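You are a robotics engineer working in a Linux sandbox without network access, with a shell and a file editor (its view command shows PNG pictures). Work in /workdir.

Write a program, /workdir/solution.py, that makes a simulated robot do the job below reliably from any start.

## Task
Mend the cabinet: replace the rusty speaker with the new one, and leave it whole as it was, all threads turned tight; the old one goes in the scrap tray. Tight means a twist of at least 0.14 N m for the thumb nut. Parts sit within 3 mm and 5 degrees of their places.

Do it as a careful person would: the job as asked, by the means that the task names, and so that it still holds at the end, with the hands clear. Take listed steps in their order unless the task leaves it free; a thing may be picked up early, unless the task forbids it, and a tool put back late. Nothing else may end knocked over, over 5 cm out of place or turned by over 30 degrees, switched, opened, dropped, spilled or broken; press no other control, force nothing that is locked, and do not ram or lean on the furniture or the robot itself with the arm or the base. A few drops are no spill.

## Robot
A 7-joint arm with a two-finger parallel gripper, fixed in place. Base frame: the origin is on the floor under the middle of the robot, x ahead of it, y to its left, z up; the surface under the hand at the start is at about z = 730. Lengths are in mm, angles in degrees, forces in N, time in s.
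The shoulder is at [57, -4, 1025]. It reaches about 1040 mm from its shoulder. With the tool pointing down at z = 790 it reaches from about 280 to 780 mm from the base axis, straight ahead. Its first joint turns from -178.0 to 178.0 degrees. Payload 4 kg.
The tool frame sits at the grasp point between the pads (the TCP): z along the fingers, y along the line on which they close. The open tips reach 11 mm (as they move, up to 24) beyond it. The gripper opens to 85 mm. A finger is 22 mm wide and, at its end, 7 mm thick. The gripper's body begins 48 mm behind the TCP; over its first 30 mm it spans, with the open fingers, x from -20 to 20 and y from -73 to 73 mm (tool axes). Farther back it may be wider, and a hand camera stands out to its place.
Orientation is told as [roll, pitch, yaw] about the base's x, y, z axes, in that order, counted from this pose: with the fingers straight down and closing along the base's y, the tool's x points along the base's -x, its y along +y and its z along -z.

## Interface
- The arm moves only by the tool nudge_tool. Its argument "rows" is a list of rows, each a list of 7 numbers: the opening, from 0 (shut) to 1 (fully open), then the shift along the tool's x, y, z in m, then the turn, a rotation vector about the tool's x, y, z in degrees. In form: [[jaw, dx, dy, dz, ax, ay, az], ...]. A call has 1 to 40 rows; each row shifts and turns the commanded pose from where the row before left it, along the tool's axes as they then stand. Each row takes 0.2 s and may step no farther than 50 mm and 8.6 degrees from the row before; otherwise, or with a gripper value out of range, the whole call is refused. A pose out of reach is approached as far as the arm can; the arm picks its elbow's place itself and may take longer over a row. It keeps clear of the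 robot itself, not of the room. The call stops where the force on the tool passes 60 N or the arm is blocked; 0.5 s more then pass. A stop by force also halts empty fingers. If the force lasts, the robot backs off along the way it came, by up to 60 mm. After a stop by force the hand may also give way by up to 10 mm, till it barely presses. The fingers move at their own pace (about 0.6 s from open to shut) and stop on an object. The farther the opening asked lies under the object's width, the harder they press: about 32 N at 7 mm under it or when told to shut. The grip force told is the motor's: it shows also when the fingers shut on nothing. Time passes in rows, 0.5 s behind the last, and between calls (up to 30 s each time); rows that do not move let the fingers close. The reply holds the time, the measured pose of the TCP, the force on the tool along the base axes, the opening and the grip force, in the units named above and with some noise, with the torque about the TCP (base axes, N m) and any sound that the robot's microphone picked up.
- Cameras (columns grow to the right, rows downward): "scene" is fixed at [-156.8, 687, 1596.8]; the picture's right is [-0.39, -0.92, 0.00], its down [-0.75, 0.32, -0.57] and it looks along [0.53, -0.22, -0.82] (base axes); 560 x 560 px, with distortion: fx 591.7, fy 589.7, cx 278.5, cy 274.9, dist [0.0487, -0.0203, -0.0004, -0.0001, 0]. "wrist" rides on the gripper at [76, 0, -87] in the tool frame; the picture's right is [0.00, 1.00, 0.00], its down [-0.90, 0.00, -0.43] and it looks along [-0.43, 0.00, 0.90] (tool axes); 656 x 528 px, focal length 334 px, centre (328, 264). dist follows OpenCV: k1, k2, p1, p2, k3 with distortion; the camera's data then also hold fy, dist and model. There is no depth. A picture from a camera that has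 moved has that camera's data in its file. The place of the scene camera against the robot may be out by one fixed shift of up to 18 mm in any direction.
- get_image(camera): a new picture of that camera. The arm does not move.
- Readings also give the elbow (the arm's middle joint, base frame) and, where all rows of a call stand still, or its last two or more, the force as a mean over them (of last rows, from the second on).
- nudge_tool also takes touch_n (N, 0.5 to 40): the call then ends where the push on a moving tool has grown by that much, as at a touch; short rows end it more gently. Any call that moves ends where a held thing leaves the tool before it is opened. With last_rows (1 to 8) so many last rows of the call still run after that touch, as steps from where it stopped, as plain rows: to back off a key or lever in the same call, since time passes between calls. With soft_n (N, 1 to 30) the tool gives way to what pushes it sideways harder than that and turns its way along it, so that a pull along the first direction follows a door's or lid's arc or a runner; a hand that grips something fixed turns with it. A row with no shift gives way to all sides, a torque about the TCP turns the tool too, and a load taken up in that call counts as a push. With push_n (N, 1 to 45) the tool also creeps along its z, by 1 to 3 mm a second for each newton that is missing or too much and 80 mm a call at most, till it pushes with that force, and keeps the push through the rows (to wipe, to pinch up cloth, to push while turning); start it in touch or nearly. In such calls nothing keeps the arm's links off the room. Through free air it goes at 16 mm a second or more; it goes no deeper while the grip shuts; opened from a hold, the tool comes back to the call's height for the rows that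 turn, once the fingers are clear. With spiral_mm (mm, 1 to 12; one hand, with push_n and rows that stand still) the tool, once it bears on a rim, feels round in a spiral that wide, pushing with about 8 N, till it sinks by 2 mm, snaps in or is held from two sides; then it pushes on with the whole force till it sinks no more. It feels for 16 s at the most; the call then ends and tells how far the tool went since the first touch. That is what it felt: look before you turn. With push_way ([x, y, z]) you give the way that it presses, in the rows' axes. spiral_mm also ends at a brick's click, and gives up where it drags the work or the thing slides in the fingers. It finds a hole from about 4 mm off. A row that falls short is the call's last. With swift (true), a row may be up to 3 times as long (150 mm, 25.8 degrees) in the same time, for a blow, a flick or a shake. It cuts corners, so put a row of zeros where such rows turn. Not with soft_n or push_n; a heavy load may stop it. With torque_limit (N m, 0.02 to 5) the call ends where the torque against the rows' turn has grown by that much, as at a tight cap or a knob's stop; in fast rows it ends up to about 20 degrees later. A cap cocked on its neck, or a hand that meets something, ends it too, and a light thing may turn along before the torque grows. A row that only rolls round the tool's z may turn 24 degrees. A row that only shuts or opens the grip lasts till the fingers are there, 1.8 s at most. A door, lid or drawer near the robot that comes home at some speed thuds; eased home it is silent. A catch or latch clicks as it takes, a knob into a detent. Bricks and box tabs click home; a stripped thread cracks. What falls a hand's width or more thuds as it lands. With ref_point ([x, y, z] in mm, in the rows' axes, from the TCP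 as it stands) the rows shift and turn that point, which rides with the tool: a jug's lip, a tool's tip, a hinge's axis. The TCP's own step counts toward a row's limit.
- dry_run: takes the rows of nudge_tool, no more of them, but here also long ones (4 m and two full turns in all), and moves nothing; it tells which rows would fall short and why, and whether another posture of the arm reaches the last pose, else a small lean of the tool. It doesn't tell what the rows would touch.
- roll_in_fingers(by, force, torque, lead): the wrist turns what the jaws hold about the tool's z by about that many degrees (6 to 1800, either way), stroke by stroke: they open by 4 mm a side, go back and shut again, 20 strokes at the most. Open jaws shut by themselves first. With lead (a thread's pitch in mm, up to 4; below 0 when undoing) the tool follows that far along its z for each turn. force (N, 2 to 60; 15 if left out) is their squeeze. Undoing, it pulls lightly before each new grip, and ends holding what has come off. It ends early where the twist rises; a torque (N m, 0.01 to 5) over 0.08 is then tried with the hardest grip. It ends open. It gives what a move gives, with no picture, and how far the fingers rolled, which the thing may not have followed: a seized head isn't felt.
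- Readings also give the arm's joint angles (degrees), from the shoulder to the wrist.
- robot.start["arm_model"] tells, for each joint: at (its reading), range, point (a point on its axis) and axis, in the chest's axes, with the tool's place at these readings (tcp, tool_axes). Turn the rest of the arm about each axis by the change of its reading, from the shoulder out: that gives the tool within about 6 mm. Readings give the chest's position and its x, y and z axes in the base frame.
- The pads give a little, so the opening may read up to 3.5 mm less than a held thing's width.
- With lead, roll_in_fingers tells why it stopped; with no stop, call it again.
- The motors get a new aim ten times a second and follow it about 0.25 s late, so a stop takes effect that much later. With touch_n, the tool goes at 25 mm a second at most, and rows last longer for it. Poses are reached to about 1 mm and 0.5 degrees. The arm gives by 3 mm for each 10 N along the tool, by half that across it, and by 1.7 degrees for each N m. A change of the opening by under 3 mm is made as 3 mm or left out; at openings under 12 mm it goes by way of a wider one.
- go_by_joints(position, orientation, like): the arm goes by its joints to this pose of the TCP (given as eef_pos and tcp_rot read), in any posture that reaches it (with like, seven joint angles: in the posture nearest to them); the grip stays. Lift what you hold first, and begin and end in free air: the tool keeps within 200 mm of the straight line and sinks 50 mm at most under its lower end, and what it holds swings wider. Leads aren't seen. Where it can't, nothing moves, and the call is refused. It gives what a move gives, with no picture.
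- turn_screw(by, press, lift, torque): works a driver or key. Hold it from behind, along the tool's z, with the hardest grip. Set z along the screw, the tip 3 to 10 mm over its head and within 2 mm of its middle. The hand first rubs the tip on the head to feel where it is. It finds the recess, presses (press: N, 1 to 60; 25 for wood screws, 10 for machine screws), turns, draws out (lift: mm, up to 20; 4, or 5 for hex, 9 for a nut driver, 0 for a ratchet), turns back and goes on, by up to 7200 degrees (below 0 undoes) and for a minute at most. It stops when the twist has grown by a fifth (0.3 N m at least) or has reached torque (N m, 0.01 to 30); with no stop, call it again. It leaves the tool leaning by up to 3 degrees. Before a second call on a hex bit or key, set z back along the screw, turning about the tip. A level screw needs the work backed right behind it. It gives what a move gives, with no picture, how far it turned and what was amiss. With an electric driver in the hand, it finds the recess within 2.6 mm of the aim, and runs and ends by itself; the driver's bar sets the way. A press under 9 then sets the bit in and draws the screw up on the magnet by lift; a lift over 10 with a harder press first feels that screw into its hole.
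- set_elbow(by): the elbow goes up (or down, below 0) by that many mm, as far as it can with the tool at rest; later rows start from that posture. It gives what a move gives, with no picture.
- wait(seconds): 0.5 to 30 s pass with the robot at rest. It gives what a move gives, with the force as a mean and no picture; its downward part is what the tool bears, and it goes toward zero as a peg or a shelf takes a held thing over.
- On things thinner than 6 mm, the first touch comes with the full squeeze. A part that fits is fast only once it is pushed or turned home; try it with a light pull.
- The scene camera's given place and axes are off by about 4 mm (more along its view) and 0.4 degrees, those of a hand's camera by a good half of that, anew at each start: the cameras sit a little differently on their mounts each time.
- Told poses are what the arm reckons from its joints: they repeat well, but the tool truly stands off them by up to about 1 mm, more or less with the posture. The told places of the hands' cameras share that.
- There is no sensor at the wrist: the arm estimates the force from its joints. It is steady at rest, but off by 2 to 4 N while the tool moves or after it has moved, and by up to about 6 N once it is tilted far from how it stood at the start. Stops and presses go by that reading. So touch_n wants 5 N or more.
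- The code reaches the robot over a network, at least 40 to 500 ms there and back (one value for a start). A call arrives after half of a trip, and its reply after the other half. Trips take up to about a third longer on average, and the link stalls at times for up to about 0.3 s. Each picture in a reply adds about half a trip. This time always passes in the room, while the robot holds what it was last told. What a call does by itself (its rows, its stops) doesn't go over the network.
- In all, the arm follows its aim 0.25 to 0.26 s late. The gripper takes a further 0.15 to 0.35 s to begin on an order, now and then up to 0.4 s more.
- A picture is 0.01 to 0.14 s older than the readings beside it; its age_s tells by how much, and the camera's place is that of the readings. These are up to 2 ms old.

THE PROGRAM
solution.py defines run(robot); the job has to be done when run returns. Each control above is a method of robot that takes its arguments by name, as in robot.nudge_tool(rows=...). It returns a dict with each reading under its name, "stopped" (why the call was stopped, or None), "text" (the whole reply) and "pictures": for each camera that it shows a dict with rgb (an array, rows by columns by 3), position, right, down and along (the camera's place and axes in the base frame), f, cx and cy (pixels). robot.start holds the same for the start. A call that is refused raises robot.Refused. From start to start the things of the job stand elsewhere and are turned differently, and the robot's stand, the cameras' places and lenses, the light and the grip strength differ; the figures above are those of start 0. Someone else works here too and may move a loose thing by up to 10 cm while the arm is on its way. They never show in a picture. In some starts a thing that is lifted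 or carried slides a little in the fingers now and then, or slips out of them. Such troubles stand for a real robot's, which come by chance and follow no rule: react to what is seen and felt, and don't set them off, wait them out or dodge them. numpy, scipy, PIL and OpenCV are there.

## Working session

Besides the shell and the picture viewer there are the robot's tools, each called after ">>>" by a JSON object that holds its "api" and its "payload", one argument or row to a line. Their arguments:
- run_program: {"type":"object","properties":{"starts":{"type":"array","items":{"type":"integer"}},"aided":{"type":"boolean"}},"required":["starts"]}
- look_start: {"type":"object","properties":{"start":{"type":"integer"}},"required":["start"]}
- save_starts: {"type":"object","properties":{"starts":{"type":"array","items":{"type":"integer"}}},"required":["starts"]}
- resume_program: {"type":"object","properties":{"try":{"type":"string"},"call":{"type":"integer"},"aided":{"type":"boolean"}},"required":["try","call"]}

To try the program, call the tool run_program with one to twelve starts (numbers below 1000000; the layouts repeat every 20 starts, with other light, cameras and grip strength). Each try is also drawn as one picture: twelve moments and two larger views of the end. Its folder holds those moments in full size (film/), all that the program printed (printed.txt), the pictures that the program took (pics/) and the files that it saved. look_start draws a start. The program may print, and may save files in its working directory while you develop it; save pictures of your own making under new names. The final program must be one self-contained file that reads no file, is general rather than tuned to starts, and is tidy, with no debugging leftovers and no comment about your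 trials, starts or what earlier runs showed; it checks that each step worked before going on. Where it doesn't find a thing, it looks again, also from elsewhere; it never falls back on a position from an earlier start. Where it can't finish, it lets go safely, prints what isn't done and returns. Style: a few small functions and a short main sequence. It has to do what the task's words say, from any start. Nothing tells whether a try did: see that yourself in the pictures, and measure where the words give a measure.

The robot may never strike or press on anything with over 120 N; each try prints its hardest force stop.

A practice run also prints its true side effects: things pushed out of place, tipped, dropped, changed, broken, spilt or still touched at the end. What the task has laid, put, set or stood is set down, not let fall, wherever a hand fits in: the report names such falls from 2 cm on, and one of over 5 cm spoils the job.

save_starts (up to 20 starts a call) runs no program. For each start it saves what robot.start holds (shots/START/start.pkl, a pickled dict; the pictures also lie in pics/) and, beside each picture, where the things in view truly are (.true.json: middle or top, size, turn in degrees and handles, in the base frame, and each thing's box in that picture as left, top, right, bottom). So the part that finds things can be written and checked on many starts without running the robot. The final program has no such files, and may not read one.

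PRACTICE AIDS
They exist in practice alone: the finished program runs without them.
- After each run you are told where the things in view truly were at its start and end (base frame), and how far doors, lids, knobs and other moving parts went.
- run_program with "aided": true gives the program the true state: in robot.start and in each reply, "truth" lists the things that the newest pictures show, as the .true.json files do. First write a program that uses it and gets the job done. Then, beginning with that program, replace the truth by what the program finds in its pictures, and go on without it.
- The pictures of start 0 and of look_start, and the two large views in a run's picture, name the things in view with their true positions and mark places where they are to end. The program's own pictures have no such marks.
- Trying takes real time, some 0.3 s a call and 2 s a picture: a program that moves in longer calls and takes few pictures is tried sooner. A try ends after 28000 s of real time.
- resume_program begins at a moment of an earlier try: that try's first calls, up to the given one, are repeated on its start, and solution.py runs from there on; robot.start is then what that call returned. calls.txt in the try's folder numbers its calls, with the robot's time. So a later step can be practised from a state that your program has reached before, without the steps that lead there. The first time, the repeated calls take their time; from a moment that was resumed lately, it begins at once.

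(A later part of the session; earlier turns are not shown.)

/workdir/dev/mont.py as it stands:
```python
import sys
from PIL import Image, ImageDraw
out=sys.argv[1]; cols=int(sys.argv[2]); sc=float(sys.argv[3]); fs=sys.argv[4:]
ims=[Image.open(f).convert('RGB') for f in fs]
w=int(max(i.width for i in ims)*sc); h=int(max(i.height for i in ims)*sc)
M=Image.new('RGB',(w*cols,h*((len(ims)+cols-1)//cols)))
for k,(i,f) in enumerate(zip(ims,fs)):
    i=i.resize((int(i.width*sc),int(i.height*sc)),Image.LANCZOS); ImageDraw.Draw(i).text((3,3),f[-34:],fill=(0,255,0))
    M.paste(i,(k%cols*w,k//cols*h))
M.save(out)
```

```bash
cd /workdir; for s in 12 17; do echo == $s; grep -E "fit (calibrate|check_cabinet|thread_on)|PRINT|STEP" runs/013_start$s/dbg.txt | cut -c1-190; done
```

```text
== 12
STEP calibrate after call 3
   fit calibrate 552 [519.83 377.76 755.   -44.92   0.     0.  ] d [ 1.34 -0.5   0.   -0.28  0.    0.  ] share 0.92 [ 1.96 -0.41 -0.21  0.1  -0.21  0.2 ]
STEP remove_nut after call 28
   fit check_cabinet 600 [519.73 377.65 755.   -44.89   0.     0.  ] d [-0.1  -0.11  0.    0.03  0.    0.  ] share 0.57 
STEP remove_nut after call 69
   fit check_cabinet 600 [520.15 377.95 755.   -44.85   0.     0.  ] d [0.42 0.3  0.   0.05 0.   0.  ] share 0.61 
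STEP remove_nut after call 110
   fit check_cabinet 600 [520.09 377.68 755.   -44.92   0.     0.  ] d [-0.06 -0.27  0.   -0.08  0.    0.  ] share 0.69 
STEP remove_nut after call 152
   fit check_cabinet 600 [520.47 377.42 755.   -44.8    0.     0.  ] d [ 0.38 -0.26  0.    0.12  0.    0.  ] share 0.71 
STEP scrap after call 202
STEP fit_new after call 238
   fit thread_on 240 [533.36 365.61 789.62 -44.83  -0.08  -0.71] d [-0.03  0.39  0.13  0.05  0.14 -0.31] share 0.79 
   fit check_cabinet 456 [520.78 377.68 755.08 -44.84   0.     0.  ] d [ 0.25 -0.32  0.   -0.01  0.    0.  ] share 0.62 
   fit thread_on 96 [520.93 377.99 755.08 -44.82   0.     0.  ] d [0.15 0.31 0.   0.02 0.   0.  ] share 0.42 
STEP refit_nut after call 280
   fit thread_on 48 [ 508.41  279.5   788.7  -134.84    0.      0.  ] d [ 0.48 -0.76  0.    0.    0.    0.  ] share 0.90 
   fit check_cabinet 600 [520.84 378.29 755.08 -44.78   0.     0.  ] d [0.06 0.62 0.   0.06 0.   0.  ] share 0.80 
   fit thread_on 24 [520.16 378.55 755.08 -44.82   0.     0.  ] d [-0.68  0.25  0.   -0.04  0.    0.  ] share 0.67 
   fit thread_on 48 [ 508.45  281.09  788.2  -134.84    0.      0.  ] d [ 0.04 -0.02  0.    0.    0.    0.  ] share 0.90 
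   fit check_cabinet 600 [521.   378.23 755.08 -44.78   0.     0.  ] d [ 0.16 -0.07  0.    0.    0.    0.  ] share 0.80 
   fit thread_on 24 [520.21 378.39 755.08 -44.83   0.     0.  ] d [-0.79  0.17  0.   -0.05  0.    0.  ] share 0.79 
   fit thread_on 48 [ 508.99  281.15  789.4  -134.84    0.14   -0.14] d [-0.14 -0.21  0.    0.    0.    0.  ] share 0.95 
   fit check_cabinet 600 [520.96 378.28 755.08 -44.8    0.     0.  ] d [-0.04  0.05  0.   -0.02  0.    0.  ] share 0.82 
   fit thread_on 24 [520.21 378.48 755.08 -44.85   0.     0.  ] d [-0.75  0.2   0.   -0.04  0.    0.  ] share 0.79 
STEP refit_nut after call 335
   fit thread_on 48 [ 508.81  449.77  789.2  -134.8     0.      0.  ] d [ 0.39 -0.54  0.    0.    0.    0.  ] share 1.00 
   fit check_cabinet 600 [521.42 378.13 755.08 -44.96   0.     0.  ] d [ 0.46 -0.15  0.   -0.16  0.    0.  ] share 0.68 
   fit thread_on 24 [520.64 378.27 755.08 -44.92   0.     0.  ] d [-0.78  0.14  0.    0.05  0.    0.  ] share 0.58 
   fit thread_on 48 [ 508.3   450.25  789.3  -134.8     0.      0.  ] d [-0.32  0.08  0.    0.    0.    0.  ] share 0.95 
   fit check_cabinet 600 [521.13 378.15 755.08 -44.93   0.     0.  ] d [-0.29  0.02  0.    0.04  0.    0.  ] share 0.68 
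   fit thread_on 24 [520.1  377.91 755.08 -44.86   0.     0.  ] d [-1.04 -0.24  0.    0.06  0.    0.  ] share 0.79 
STEP refit_nut after call 392
   fit thread_on 48 [ 423.49  364.9   789.5  -134.93   -0.     -0.  ] d [ 0.32 -0.13  0.    0.    0.    0.  ] share 0.84 
   fit check_cabinet 600 [521.44 377.92 755.08 -44.97   0.     0.  ] d [ 0.31 -0.23  0.   -0.04  0.    0.  ] share 0.66 
   fit thread_on 24 [520.88 378.31 755.08 -44.99   0.     0.  ] d [-0.57  0.39  0.   -0.02  0.    0.  ] share 0.50 
   fit thread_on 48 [ 424.1   365.4   788.9  -134.93   -0.07   -0.07] d [-0.13 -0.06  0.    0.    0.    0.  ] share 0.88 
   fit check_cabinet 600 [521.48 377.84 755.08 -44.92   0.     0.  ] d [ 0.03 -0.08  0.    0.05  0.    0.  ] share 0.64 
   fit thread_on 24 [520.81 378.26 755.08 -44.94   0.     0.  ] d [-0.66  0.42  0.   -0.02  0.    0.  ] share 0.54 
   fit thread_on 48 [ 423.98  365.62  788.8  -134.93    0.07    0.21] d [0.34 0.14 0.   0.   0.   0.  ] share 0.93 
   fit check_cabinet 600 [521.47 377.79 755.08 -44.94   0.     0.  ] d [-0.01 -0.05  0.   -0.03  0.    0.  ] share 0.69 
   fit thread_on 24 [520.75 378.19 755.08 -44.97   0.     0.  ] d [-0.72  0.4   0.   -0.02  0.    0.  ] share 0.71 
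STEP refit_nut after call 454
   fit thread_on 48 [ 594.51  364.34  789.3  -135.14   -0.28    0.14] d [ 0.41 -0.89  0.    0.    0.    0.  ] share 0.91 
   fit check_cabinet 600 [520.77 377.36 755.08 -45.03   0.     0.  ] d [-0.69 -0.42  0.   -0.09  0.    0.  ] share 0.47 
PRINT Trying again: the cabinet has moved.
   fit thread_on 48 [ 594.14  363.85  789.2  -135.04   -0.07    0.07] d [ 0.49 -0.85  0.    0.    0.    0.  ] share 0.81 
   fit check_cabinet 600 [521.55 377.38 755.08 -44.87   0.     0.  ] d [ 0.08 -0.4   0.    0.07  0.    0.  ] share 0.55 
   fit thread_on 24 [520.45 377.66 755.08 -44.86   0.     0.  ] d [-1.09  0.28  0.    0.02  0.    0.  ] share 0.71 
   fit thread_on 48 [ 593.93  364.92  789.   -135.04    0.07   -0.07] d [-0.29 -0.12  0.    0.    0.    0.  ] share 0.93 
   fit check_cabinet 600 [520.66 377.18 755.08 -44.94   0.     0.  ] d [-0.89 -0.2   0.   -0.07  0.    0.  ] share 0.47 
PRINT Trying again: the cabinet has moved.
   fit thread_on 48 [ 593.41  364.87  789.3  -134.87   -0.      0.  ] d [ 0.22 -0.43  0.    0.    0.    0.  ] share 0.88 
   fit check_cabinet 600 [521.47 377.46 755.08 -44.84   0.     0.  ] d [-0.07  0.08  0.    0.03  0.    0.  ] share 0.54 
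   fit thread_on 24 [520.93 376.78 755.08 -44.88   0.     0.  ] d [-0.55 -0.68  0.   -0.04  0.    0.  ] share 0.75 
STEP tighten after call 553
   fit check_cabinet 600 [520.46 377.06 755.08 -44.83   0.     0.  ] d [-1.01 -0.4   0.    0.01  0.    0.  ] share 0.62 
   fit check_cabinet 600 [520.44 377.36 755.08 -44.81   0.     0.  ] d [-0.02  0.3   0.    0.02  0.    0.  ] share 0.69 
STEP tighten after call 566
   fit check_cabinet 600 [521.01 377.41 755.08 -45.01   0.     0.  ] d [ 0.57  0.05  0.   -0.19  0.    0.  ] share 0.70 
   fit check_cabinet 600 [520.75 377.49 755.08 -44.97   0.     0.  ] d [-0.26  0.09  0.    0.04  0.    0.  ] share 0.68 
STEP tighten after call 584
   fit check_cabinet 600 [520.51 377.61 755.08 -44.95   0.     0.  ] d [-0.24  0.11  0.    0.02  0.    0.  ] share 0.68 
   fit check_cabinet 600 [520.65 377.55 755.08 -44.93   0.     0.  ] d [ 0.15 -0.06  0.    0.02  0.    0.  ] share 0.68 
STEP tighten after call 602
   fit check_cabinet 600 [520.52 377.54 755.08 -44.92   0.     0.  ] d [-0.14 -0.01  0.    0.01  0.    0.  ] share 0.75 
   fit check_cabinet 600 [520.9  377.36 755.08 -44.94   0.     0.  ] d [ 0.38 -0.18  0.   -0.02  0.    0.  ] share 0.76 
PRINT The new speaker is in, its nuts are tight, and the rusty one is in the tray.
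== 17
STEP calibrate after call 3
   fit calibrate 552 [448.67 519.44 755.4  -45.05   0.     0.  ] d [-1.14  0.75  0.   -0.08  0.    0.  ] share 0.90 [-1.33  0.36  0.34  0.01 -0.01  0.06]
STEP remove_nut after call 28
   fit check_cabinet 600 [448.91 519.5  755.4  -45.11   0.     0.  ] d [ 0.24  0.05  0.   -0.06  0.    0.  ] share 0.59 
STEP remove_nut after call 75
   fit check_cabinet 600 [448.62 519.71 755.4  -45.11   0.     0.  ] d [-0.29  0.21  0.   -0.01  0.    0.  ] share 0.55 
STEP remove_nut after call 116
   fit check_cabinet 600 [448.55 519.67 755.4  -45.06   0.     0.  ] d [-0.07 -0.04  0.    0.05  0.    0.  ] share 0.63 
STEP remove_nut after call 156
   fit check_cabinet 600 [449.   519.88 755.4  -45.07   0.     0.  ] d [ 0.45  0.21  0.   -0.01  0.    0.  ] share 0.66 
STEP scrap after call 197
STEP fit_new after call 236
   fit thread_on 240 [461.17 503.34 791.37 -46.54  -0.7   -1.1 ] d [ 0.26  0.03  1.01 -0.04 -0.65 -1.03] share 0.77 
   fit check_cabinet 456 [448.66 516.1  755.7  -46.32   0.     0.  ] d [ 0.16 -0.56  0.   -0.08  0.    0.  ] share 0.51 
   fit thread_on 96 [448.52 515.91 755.7  -46.34   0.     0.  ] d [-0.14 -0.19  0.   -0.02  0.    0.  ] share 0.38 
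STEP refit_nut after call 300
   fit thread_on 48 [ 432.64  419.03  789.5  -136.32   -0.      0.  ] d [-0.46  0.03  0.    0.    0.    0.  ] share 0.91 
   fit check_cabinet 600 [449.08 516.36 755.7  -46.15   0.     0.  ] d [0.42 0.26 0.   0.18 0.   0.  ] share 0.58 
   fit thread_on 24 [448.2  516.38 755.7  -46.2    0.     0.  ] d [-0.88  0.02  0.   -0.05  0.    0.  ] share 0.79 
STEP refit_nut after call 346
   fit thread_on 48 [ 437.23  588.86  789.6  -136.15   -0.      0.  ] d [-0.41 -0.07  0.    0.    0.    0.  ] share 0.93 
   fit check_cabinet 600 [447.93 517.34 755.7  -46.6    0.     0.  ] d [-1.15  0.97  0.   -0.45  0.    0.  ] share 0.76 
   fit thread_on 24 [447.27 516.86 755.7  -46.56   0.     0.  ] d [-0.66 -0.48  0.    0.04  0.    0.  ] share 0.79 
STEP refit_nut after call 390
   fit thread_on 48 [ 349.51  507.39  790.1  -136.6     0.     -0.  ] d [-0.76  0.3   0.    0.    0.    0.  ] share 0.84 
   fit check_cabinet 600 [448.01 517.29 755.7  -46.64   0.     0.  ] d [ 0.09 -0.05  0.   -0.04  0.    0.  ] share 0.65 
   fit thread_on 24 [447.58 517.05 755.7  -46.62   0.     0.  ] d [-0.44 -0.24  0.    0.01  0.    0.  ] share 0.79 
STEP refit_nut after call 434
   fit thread_on 48 [ 519.23  503.32  790.1  -136.44    0.07   -0.07] d [-0.49  0.37  0.    0.    0.    0.  ] share 0.84 
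   fit check_cabinet 600 [447.85 517.65 755.7  -46.4    0.     0.  ] d [-0.17  0.36  0.    0.24  0.    0.  ] share 0.68 
   fit thread_on 24 [447.44 518.01 755.7  -46.38   0.     0.  ] d [-0.4   0.36  0.    0.02  0.    0.  ] share 0.62 
STEP tighten after call 472
   fit check_cabinet 600 [448.04 517.57 755.7  -46.21   0.     0.  ] d [ 0.19 -0.08  0.    0.19  0.    0.  ] share 0.58 
   fit check_cabinet 600 [447.96 517.67 755.7  -46.17   0.     0.  ] d [-0.09  0.1   0.    0.04  0.    0.  ] share 0.64 
STEP tighten after call 485
   fit check_cabinet 600 [447.67 517.69 755.7  -46.45   0.     0.  ] d [-0.29  0.03  0.   -0.28  0.    0.  ] share 0.64 
   fit check_cabinet 600 [447.52 517.7  755.7  -46.39   0.     0.  ] d [-0.15  0.    0.    0.06  0.    0.  ] share 0.68 
STEP tighten after call 505
   fit check_cabinet 600 [447.95 517.8  755.7  -46.05   0.     0.  ] d [0.43 0.1  0.   0.33 0.   0.  ] share 0.58 
   fit check_cabinet 600 [447.98 517.69 755.7  -46.02   0.     0.  ] d [ 0.03 -0.11  0.    0.03  0.    0.  ] share 0.60 
STEP tighten after call 525
   fit check_cabinet 600 [447.79 517.9  755.7  -46.44   0.     0.  ] d [-0.19  0.21  0.   -0.42  0.    0.  ] share 0.67 
   fit check_cabinet 600 [447.89 517.88 755.7  -46.51   0.     0.  ] d [ 0.1  -0.02  0.   -0.07  0.    0.  ] share 0.68 
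PRINT The new speaker is in, its nuts are tight, and the rusty one is in the tray.
```

```bash
cd /workdir; awk '/STEP refit_nut after call 280/,/STEP refit_nut after call 392/' runs/013_start12/dbg.txt | grep -v "stroke" | sed -E 's/ j=\[[^]]*\]//; s/ \[[0-9]+\] / /' | cut -c1-260 | grep -E "thread_on|PIC" | head -70
```

```text
#283 PIC31 refit_nut/locate/look [('new s', [521.0, 378.0, 784.0], -45.0, 0), ('thumb', [389.0, 295.0, 748.0], -41.0, 0), ('thumb', [354.0, 330.0, 748.0], -41.0, 0), ('thumb', [439.0, 245.0, 748.0], -28.0, 0), ('thumb', [475.0, 210.0, 748.0], -33.0, 0), ('rust
#292 t=754.9 refit_nut/thread_on/carry/travel n=2 p=[439.2, 245.3, 821.4] r=[-0.1, 0.1, -135.1] F=[0.3, -2.2, -1.6] Mz=0.02 w=21.2 g=40.2
#293 t=756.2 refit_nut/thread_on/carry/travel n=2 p=[508.2, 280.2, 820.1] r=[-0.1, -0.1, -135.1] F=[0.0, -2.3, -2.3] Mz=-0.04 w=21.2 g=41.1
#294 t=757.4 refit_nut/thread_on/carry/travel n=1 p=[508.2, 280.2, 820.1] r=[-0.1, 0.1, -135.1] F=[0.7, -2.1, -2.7] Mz=-0.05 w=21.2 g=40.1
#295 PIC32 refit_nut/thread_on/look [('new s', [521.0, 378.0, 784.0], -45.0, 0), ('thumb', [389.0, 295.0, 748.0], -41.0, 0), ('thumb', [354.0, 330.0, 748.0], -41.0, 0), ('thumb', [508.0, 279.0, 798.0], -28.0, 0), ('thumb', [475.0, 210.0, 748.0], -33.0, 0), ('r
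   fit thread_on 48 [ 508.41  279.5   788.7  -134.84    0.      0.  ] d [ 0.48 -0.76  0.    0.    0.    0.  ] share 0.90 
   fit thread_on 24 [520.16 378.55 755.08 -44.82   0.     0.  ] d [-0.68  0.25  0.   -0.04  0.    0.  ] share 0.67 
#296 t=759.5 refit_nut/thread_on n=1 p=[519.7, 294.3, 819.7] r=[-0.1, 0.0, -135.1] F=[1.5, -2.5, -1.8] Mz=0.03 w=21.2 g=40.5
#297 t=760.6 refit_nut/thread_on/settle n=1 p=[520.2, 294.6, 805.2] r=[0.0, 0.1, -135.1] F=[1.0, -1.3, -1.9] Mz=-0.01 w=21.2 g=40.8
#298 t=762.1 refit_nut/thread_on/lower n=2 p=[520.8, 294.7, 800.6] r=[-0.1, 0.0, -135.1] F=[0.3, -2.0, 0.9] Mz=0.05 w=21.2 g=41.2
#299 t=764.3 refit_nut/thread_on/lower n=11 p=[520.6, 294.4, 800.2] r=[-0.1, 0.0, -135.1] F=[-0.1, -2.2, 0.3] Mz=0.04 w=21.2 g=40.5 stopped in row 6: the force on the tool changed by as much as was asked; the commanded pose now lies on the row's line, as far a
#300 t=765.4 refit_nut/thread_on/carry/travel n=1 p=[520.5, 294.2, 820.5] r=[-0.1, 0.0, -135.1] F=[0.2, -0.8, -1.7] Mz=0.0 w=21.2 g=40.5
#301 t=766.6 refit_nut/thread_on/carry/travel n=1 p=[508.4, 281.7, 821.5] r=[-0.1, 0.2, -135.1] F=[1.0, -2.1, -0.7] Mz=-0.05 w=21.2 g=40.3
#302 t=767.8 refit_nut/thread_on/carry/travel n=1 p=[508.2, 281.8, 819.6] r=[-0.1, 0.1, -135.1] F=[0.5, -1.4, -1.5] Mz=0.0 w=21.2 g=40.7
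#303 PIC33 refit_nut/thread_on/look [('new s', [521.0, 378.0, 784.0], -45.0, 0), ('thumb', [389.0, 295.0, 748.0], -41.0, 0), ('thumb', [354.0, 330.0, 748.0], -41.0, 0), ('thumb', [508.0, 281.0, 798.0], -28.0, 0), ('thumb', [475.0, 210.0, 748.0], -33.0, 0), ('r
   fit thread_on 48 [ 508.45  281.09  788.2  -134.84    0.      0.  ] d [ 0.04 -0.02  0.    0.    0.    0.  ] share 0.90 
   fit thread_on 24 [520.21 378.39 755.08 -44.83   0.     0.  ] d [-0.79  0.17  0.   -0.05  0.    0.  ] share 0.79 
#304 t=770.2 refit_nut/thread_on n=1 p=[520.1, 294.1, 820.0] r=[-0.1, 0.0, -135.1] F=[0.4, -1.8, -1.7] Mz=0.03 w=21.2 g=40.1
#305 t=771.5 refit_nut/thread_on/settle n=1 p=[520.0, 294.5, 804.7] r=[0.0, 0.1, -135.1] F=[0.8, -1.6, -0.5] Mz=0.07 w=21.2 g=40.8
#306 t=772.9 refit_nut/thread_on/lower n=2 p=[520.0, 294.4, 800.9] r=[-0.1, 0.1, -135.1] F=[0.6, -1.2, -0.1] Mz=0.15 w=21.2 g=40.7
#307 t=775.0 refit_nut/thread_on/lower n=11 p=[520.1, 293.8, 799.4] r=[-0.1, 0.0, -135.1] F=[0.1, -1.0, -0.3] Mz=0.13 w=21.2 g=40.7 stopped in row 6: the force on the tool changed by as much as was asked; the commanded pose now lies on the row's line, as far a
#308 t=776.2 refit_nut/thread_on/carry/travel n=1 p=[519.8, 293.8, 820.2] r=[-0.1, 0.0, -135.2] F=[0.4, -1.0, -2.4] Mz=0.0 w=21.2 g=41.2
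#309 t=777.5 refit_nut/thread_on/carry/travel n=1 p=[508.9, 281.9, 821.0] r=[-0.1, 0.2, -135.1] F=[1.0, -0.9, -1.2] Mz=-0.02 w=21.2 g=41.0
#310 t=778.6 refit_nut/thread_on/carry/travel n=1 p=[508.8, 282.0, 820.8] r=[-0.1, 0.3, -135.1] F=[0.8, -1.6, -1.5] Mz=0.01 w=21.2 g=41.0
#311 PIC34 refit_nut/thread_on/look [('new s', [521.0, 378.0, 784.0], -45.0, 0), ('thumb', [389.0, 295.0, 748.0], -41.0, 0), ('thumb', [354.0, 330.0, 748.0], -41.0, 0), ('thumb', [509.0, 281.0, 799.0], -28.0, 0), ('thumb', [475.0, 210.0, 748.0], -33.0, 0), ('r
   fit thread_on 48 [ 508.99  281.15  789.4  -134.84    0.14   -0.14] d [-0.14 -0.21  0.    0.    0.    0.  ] share 0.95 
   fit thread_on 24 [520.21 378.48 755.08 -44.85   0.     0.  ] d [-0.75  0.2   0.   -0.04  0.    0.  ] share 0.79 
#312 t=780.8 refit_nut/thread_on n=1 p=[519.4, 294.0, 820.5] r=[-0.1, 0.2, -135.1] F=[-0.8, -0.9, -1.3] Mz=0.01 w=21.2 g=41.2
#313 t=782.0 refit_nut/thread_on/settle n=1 p=[520.3, 293.8, 804.9] r=[0.0, 0.3, -135.1] F=[0.5, -1.1, -1.0] Mz=-0.02 w=21.2 g=40.7
#314 t=783.1 refit_nut/thread_on/settle n=1 p=[520.2, 293.6, 804.8] r=[-0.1, 0.3, -135.1] F=[0.5, -1.1, -1.0] Mz=-0.02 w=21.2 g=40.9
#315 t=784.4 refit_nut/thread_on/settle n=1 p=[519.7, 293.7, 804.3] r=[-0.1, 0.3, -135.1] F=[0.7, -0.7, -1.4] Mz=-0.05 w=21.2 g=40.7
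#316 t=785.6 refit_nut/thread_on/lower n=1 p=[519.5, 293.7, 801.0] r=[-0.1, 0.3, -135.1] F=[0.8, -0.8, -0.3] Mz=-0.06 w=21.2 g=41.1
#317 t=788.0 refit_nut/thread_on/lower n=11 p=[519.8, 293.1, 795.1] r=[-0.1, 0.2, -135.1] F=[1.4, -1.7, -1.2] Mz=0.1 w=21.2 g=40.7 stopped in row 8: the force on the tool changed by as much as was asked; the commanded pose now lies on the row's line, as far al
#338 PIC35 refit_nut/locate/look [('new s', [520.0, 378.0, 784.0], -45.0, 0), ('thumb', [389.0, 295.0, 748.0], -41.0, 0), ('thumb', [354.0, 330.0, 748.0], -41.0, 0), ('thumb', [520.0, 292.0, 769.0], 118.0, 0), ('thumb', [475.0, 210.0, 748.0], -33.0, 0), ('rust
#354 t=900.5 refit_nut/thread_on/carry/travel n=2 p=[354.1, 329.6, 821.0] r=[-0.1, 0.0, -134.9] F=[0.7, -2.5, -0.6] Mz=-0.09 w=21.9 g=40.8
#355 t=902.6 refit_nut/thread_on/carry/travel n=5 p=[507.9, 450.2, 820.7] r=[-0.1, 0.0, -134.9] F=[0.6, -2.7, -0.4] Mz=-0.11 w=21.9 g=40.7
#356 t=903.8 refit_nut/thread_on/carry/travel n=1 p=[508.7, 450.6, 820.9] r=[0.0, 0.0, -134.9] F=[-0.2, -2.0, -0.7] Mz=-0.07 w=21.9 g=40.7
#357 PIC36 refit_nut/thread_on/look [('new s', [520.0, 378.0, 784.0], -45.0, 0), ('thumb', [389.0, 295.0, 748.0], -41.0, 0), ('thumb', [508.0, 450.0, 799.0], -41.0, 0), ('thumb', [520.0, 292.0, 769.0], 118.0, 0), ('thumb', [475.0, 210.0, 748.0], -33.0, 0), ('r
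   fit thread_on 48 [ 508.81  449.77  789.2  -134.8     0.      0.  ] d [ 0.39 -0.54  0.    0.    0.    0.  ] share 1.00 
   fit thread_on 24 [520.64 378.27 755.08 -44.92   0.     0.  ] d [-0.78  0.14  0.    0.05  0.    0.  ] share 0.58 
#358 t=906.0 refit_nut/thread_on n=1 p=[520.2, 464.3, 820.1] r=[-0.1, 0.0, -134.9] F=[0.5, -2.4, -2.0] Mz=0.01 w=21.9 g=40.8
#359 t=907.2 refit_nut/thread_on/settle n=1 p=[520.6, 464.1, 805.0] r=[0.0, 0.0, -134.9] F=[1.0, -1.7, -1.7] Mz=0.03 w=21.9 g=40.6
#360 t=908.6 refit_nut/thread_on/lower n=2 p=[520.7, 464.2, 800.9] r=[0.0, 0.0, -134.9] F=[1.3, -1.5, -1.0] Mz=0.11 w=21.9 g=40.5
#361 t=910.9 refit_nut/thread_on/lower n=11 p=[520.7, 463.3, 800.0] r=[0.0, -0.1, -134.9] F=[0.9, -2.5, -1.6] Mz=0.1 w=21.9 g=40.9 stopped in row 6: the force on the tool changed by as much as was asked; the commanded pose now lies on the row's line, as far al
#362 t=912.0 refit_nut/thread_on/carry/travel n=1 p=[520.4, 464.3, 820.6] r=[0.0, -0.1, -134.9] F=[-0.3, -1.3, -1.9] Mz=0.05 w=21.9 g=39.9
#363 t=913.2 refit_nut/thread_on/carry/travel n=1 p=[507.6, 452.6, 821.9] r=[-0.1, 0.1, -134.9] F=[0.5, -1.4, -1.3] Mz=0.04 w=21.9 g=40.6
#364 t=914.4 refit_nut/thread_on/carry/travel n=1 p=[508.5, 451.0, 821.0] r=[0.0, 0.0, -134.9] F=[0.9, -1.2, -2.3] Mz=0.03 w=21.9 g=40.2
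#365 PIC37 refit_nut/thread_on/look [('new s', [520.0, 378.0, 784.0], -45.0, 0), ('thumb', [389.0, 295.0, 748.0], -41.0, 0), ('thumb', [508.0, 451.0, 799.0], -41.0, 0), ('thumb', [520.0, 292.0, 769.0], 118.0, 0), ('thumb', [475.0, 210.0, 748.0], -33.0, 0), ('r
   fit thread_on 48 [ 508.3   450.25  789.3  -134.8     0.      0.  ] d [-0.32  0.08  0.    0.    0.    0.  ] share 0.95 
   fit thread_on 24 [520.1  377.91 755.08 -44.86   0.     0.  ] d [-1.04 -0.24  0.    0.06  0.    0.  ] share 0.79 
#366 t=916.9 refit_nut/thread_on n=1 p=[520.0, 463.0, 820.2] r=[-0.1, 0.0, -134.9] F=[1.2, -2.0, -0.9] Mz=0.05 w=21.9 g=41.0
#367 t=918.1 refit_nut/thread_on/settle n=1 p=[520.6, 463.9, 804.8] r=[0.0, 0.0, -134.9] F=[1.7, -1.5, -0.6] Mz=-0.03 w=21.9 g=40.9
#368 t=919.3 refit_nut/thread_on/settle n=1 p=[520.4, 463.7, 804.6] r=[0.0, 0.0, -134.9] F=[1.6, -1.5, -1.1] Mz=-0.02 w=21.9 g=40.5
#369 t=920.5 refit_nut/thread_on/settle n=1 p=[520.4, 463.7, 804.6] r=[0.0, 0.0, -134.9] F=[1.7, -1.4, -1.2] Mz=-0.02 w=21.9 g=40.2
#370 t=921.8 refit_nut/thread_on/settle n=1 p=[520.4, 463.8, 804.5] r=[0.0, 0.0, -135.4] F=[1.6, -2.5, -1.3] Mz=-0.02 w=21.9 g=40.6
#371 t=923.0 refit_nut/thread_on/settle n=1 p=[520.2, 463.6, 805.6] r=[0.0, 0.0, -135.4] F=[0.6, -1.8, -1.5] Mz=-0.04 w=21.9 g=41.4
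#372 t=924.2 refit_nut/thread_on/settle n=1 p=[520.3, 463.6, 805.4] r=[0.0, 0.0, -134.9] F=[0.4, -2.1, -1.5] Mz=-0.02 w=21.9 g=41.0
#373 t=925.6 refit_nut/thread_on/lower n=2 p=[520.2, 463.9, 800.8] r=[0.0, 0.0, -134.9] F=[0.3, -1.7, -1.1] Mz=0.08 w=21.9 g=40.4
#374 t=928.1 refit_nut/thread_on/lower n=11 p=[520.3, 462.7, 795.3] r=[0.0, 0.0, -134.9] F=[-0.1, -2.2, -0.5] Mz=0.15 w=21.9 g=40.4 stopped in row 8: the force on the tool changed by as much as was asked; the commanded pose now lies on the row's line, as far a
```

```bash
cd /workdir; ls runs/013_start0/pics | head -40 | tr '\n' ' '; grep -n -B12 -A3 "slipped" runs/013_start0/dbg.txt | sed -E 's/ j=\[[^]]*\]//' | cut -c1-260; python3 dev/mont.py pics/m.png 2 1 runs/013_start0/pics/202_wrist.png runs/013_start0/pics/206_wrist.png
```

```text
000_scene.json 000_scene.png 000_wrist.json 000_wrist.png 004_wrist.json 004_wrist.png 008_wrist.json 008_wrist.png 021_wrist.json 021_wrist.png 024_wrist.json 024_wrist.png 028_wrist.json 028_wrist.png 031_wrist.json 031_wrist.png 035_wrist.json 035_wrist.png 039_wrist.json 039_wrist.png 094_wrist.json 094_wrist.png 099_wrist.json 099_wrist.png 143_wrist.json 143_wrist.png 148_wrist.json 148_wrist.png 151_wrist.json 151_wrist.png 155_wrist.json 155_wrist.png 160_wrist.json 160_wrist.png 165_wrist.json 165_wrist.png 168_wrist.json 168_wrist.png 172_wrist.json 172_wrist.png 107-#94 [409] t=230.8 remove_nut/unscrew/comes_free n=1 p=[377.5, 533.5, 796.4] r=[0.0, 0.0, 19.1] F=[3.9, -2.2, 0.1] Mz=-0.17 w=21.6 g=30.1
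108-#95 [413] t=236.0 remove_nut/unscrew/stroke n=14 p=[376.6, 533.7, 796.2] r=[0.0, -0.1, 90.6] F=[1.9, -0.8, -0.1] Mz=-0.16 w=32.4 g=0.2
109-#96 [425] t=241.7 remove_nut/unscrew/stroke n=14 p=[377.2, 533.5, 796.5] r=[0.0, -0.1, 19.2] F=[3.6, -1.0, -0.4] Mz=-0.31 w=22.0 g=31.2
110-#97 [427] t=242.6 remove_nut/unscrew/comes_free n=2 p=[377.1, 533.5, 796.5] r=[0.0, -0.1, 19.2] F=[4.8, 0.5, -5.7] Mz=-0.31 w=22.0 g=30.9
111-#98 [429] t=243.4 remove_nut/unscrew/comes_free n=1 p=[377.1, 533.5, 796.5] r=[0.0, -0.1, 19.2] F=[4.1, -1.0, -1.2] Mz=-0.31 w=22.0 g=30.7
112-#99 [433] t=248.8 remove_nut/unscrew/stroke n=13 p=[376.0, 533.2, 796.9] r=[0.0, 0.1, 91.1] F=[1.6, -1.2, 0.7] Mz=-0.3 w=32.0 g=0.1
113-#100 [446] t=254.4 remove_nut/unscrew/stroke n=14 p=[376.9, 533.5, 797.6] r=[0.1, -0.2, 19.3] F=[1.6, -1.4, 1.2] Mz=-0.03 w=21.2 g=31.4
114-#101 [449] t=255.4 remove_nut/unscrew/comes_free n=2 p=[376.7, 533.2, 800.9] r=[0.1, -0.2, 19.1] F=[2.2, -1.6, 0.2] Mz=-0.27 w=21.2 g=31.5
115-#102 [450] t=256.2 remove_nut/unscrew/comes_free n=1 p=[376.8, 533.4, 797.6] r=[0.1, -0.2, 19.1] F=[2.5, -2.0, -0.3] Mz=-0.25 w=21.2 g=30.6
116-#103 [453] t=256.9 remove_nut/unscrew n=1 p=[376.8, 533.4, 797.5] r=[0.1, -0.2, 19.1] F=[2.3, -2.0, -0.4] Mz=-0.25 w=21.2 g=31.7
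117-#104 [455] t=257.7 remove_nut/set_down/carry/travel n=1 p=[376.7, 533.3, 824.8] r=[0.1, -0.2, 19.0] F=[1.6, 0.1, 1.6] Mz=-0.2 w=21.2 g=0.1
118-#105 [456] t=258.3 remove_nut/set_down/carry/travel n=20 p=[374.1, 531.5, 824.3] r=[0.1, -0.2, 17.0] F=[2.4, -0.4, 1.2] Mz=-0.11 w=0.0 g=25.8 stopped in row 1: the held thing left the tool; the commanded pose is now the measured one
119:PRINT Trying again: the thumb nut has slipped out of the fingers.
120-#106 [457] t=259.5 let_go/release n=1 p=[374.2, 531.4, 824.3] r=[0.1, -0.2, 17.0] F=[2.5, -0.5, 1.1] Mz=-0.11 w=10.8 g=0.0
121-#107 [458] t=260.4 let_go/release n=2 p=[373.6, 531.8, 848.5] r=[0.2, -0.2, 17.0] F=[0.5, 0.0, 0.4] Mz=-0.16 w=10.8 g=0.2
122-#108 [459] t=262.0 remove_nut/unscrew/over_nut n=1 p=[373.6, 531.9, 848.5] r=[0.1, -0.2, 17.0] F=[0.6, 0.0, 0.5] Mz=-0.17 w=32.0 g=0.1
```

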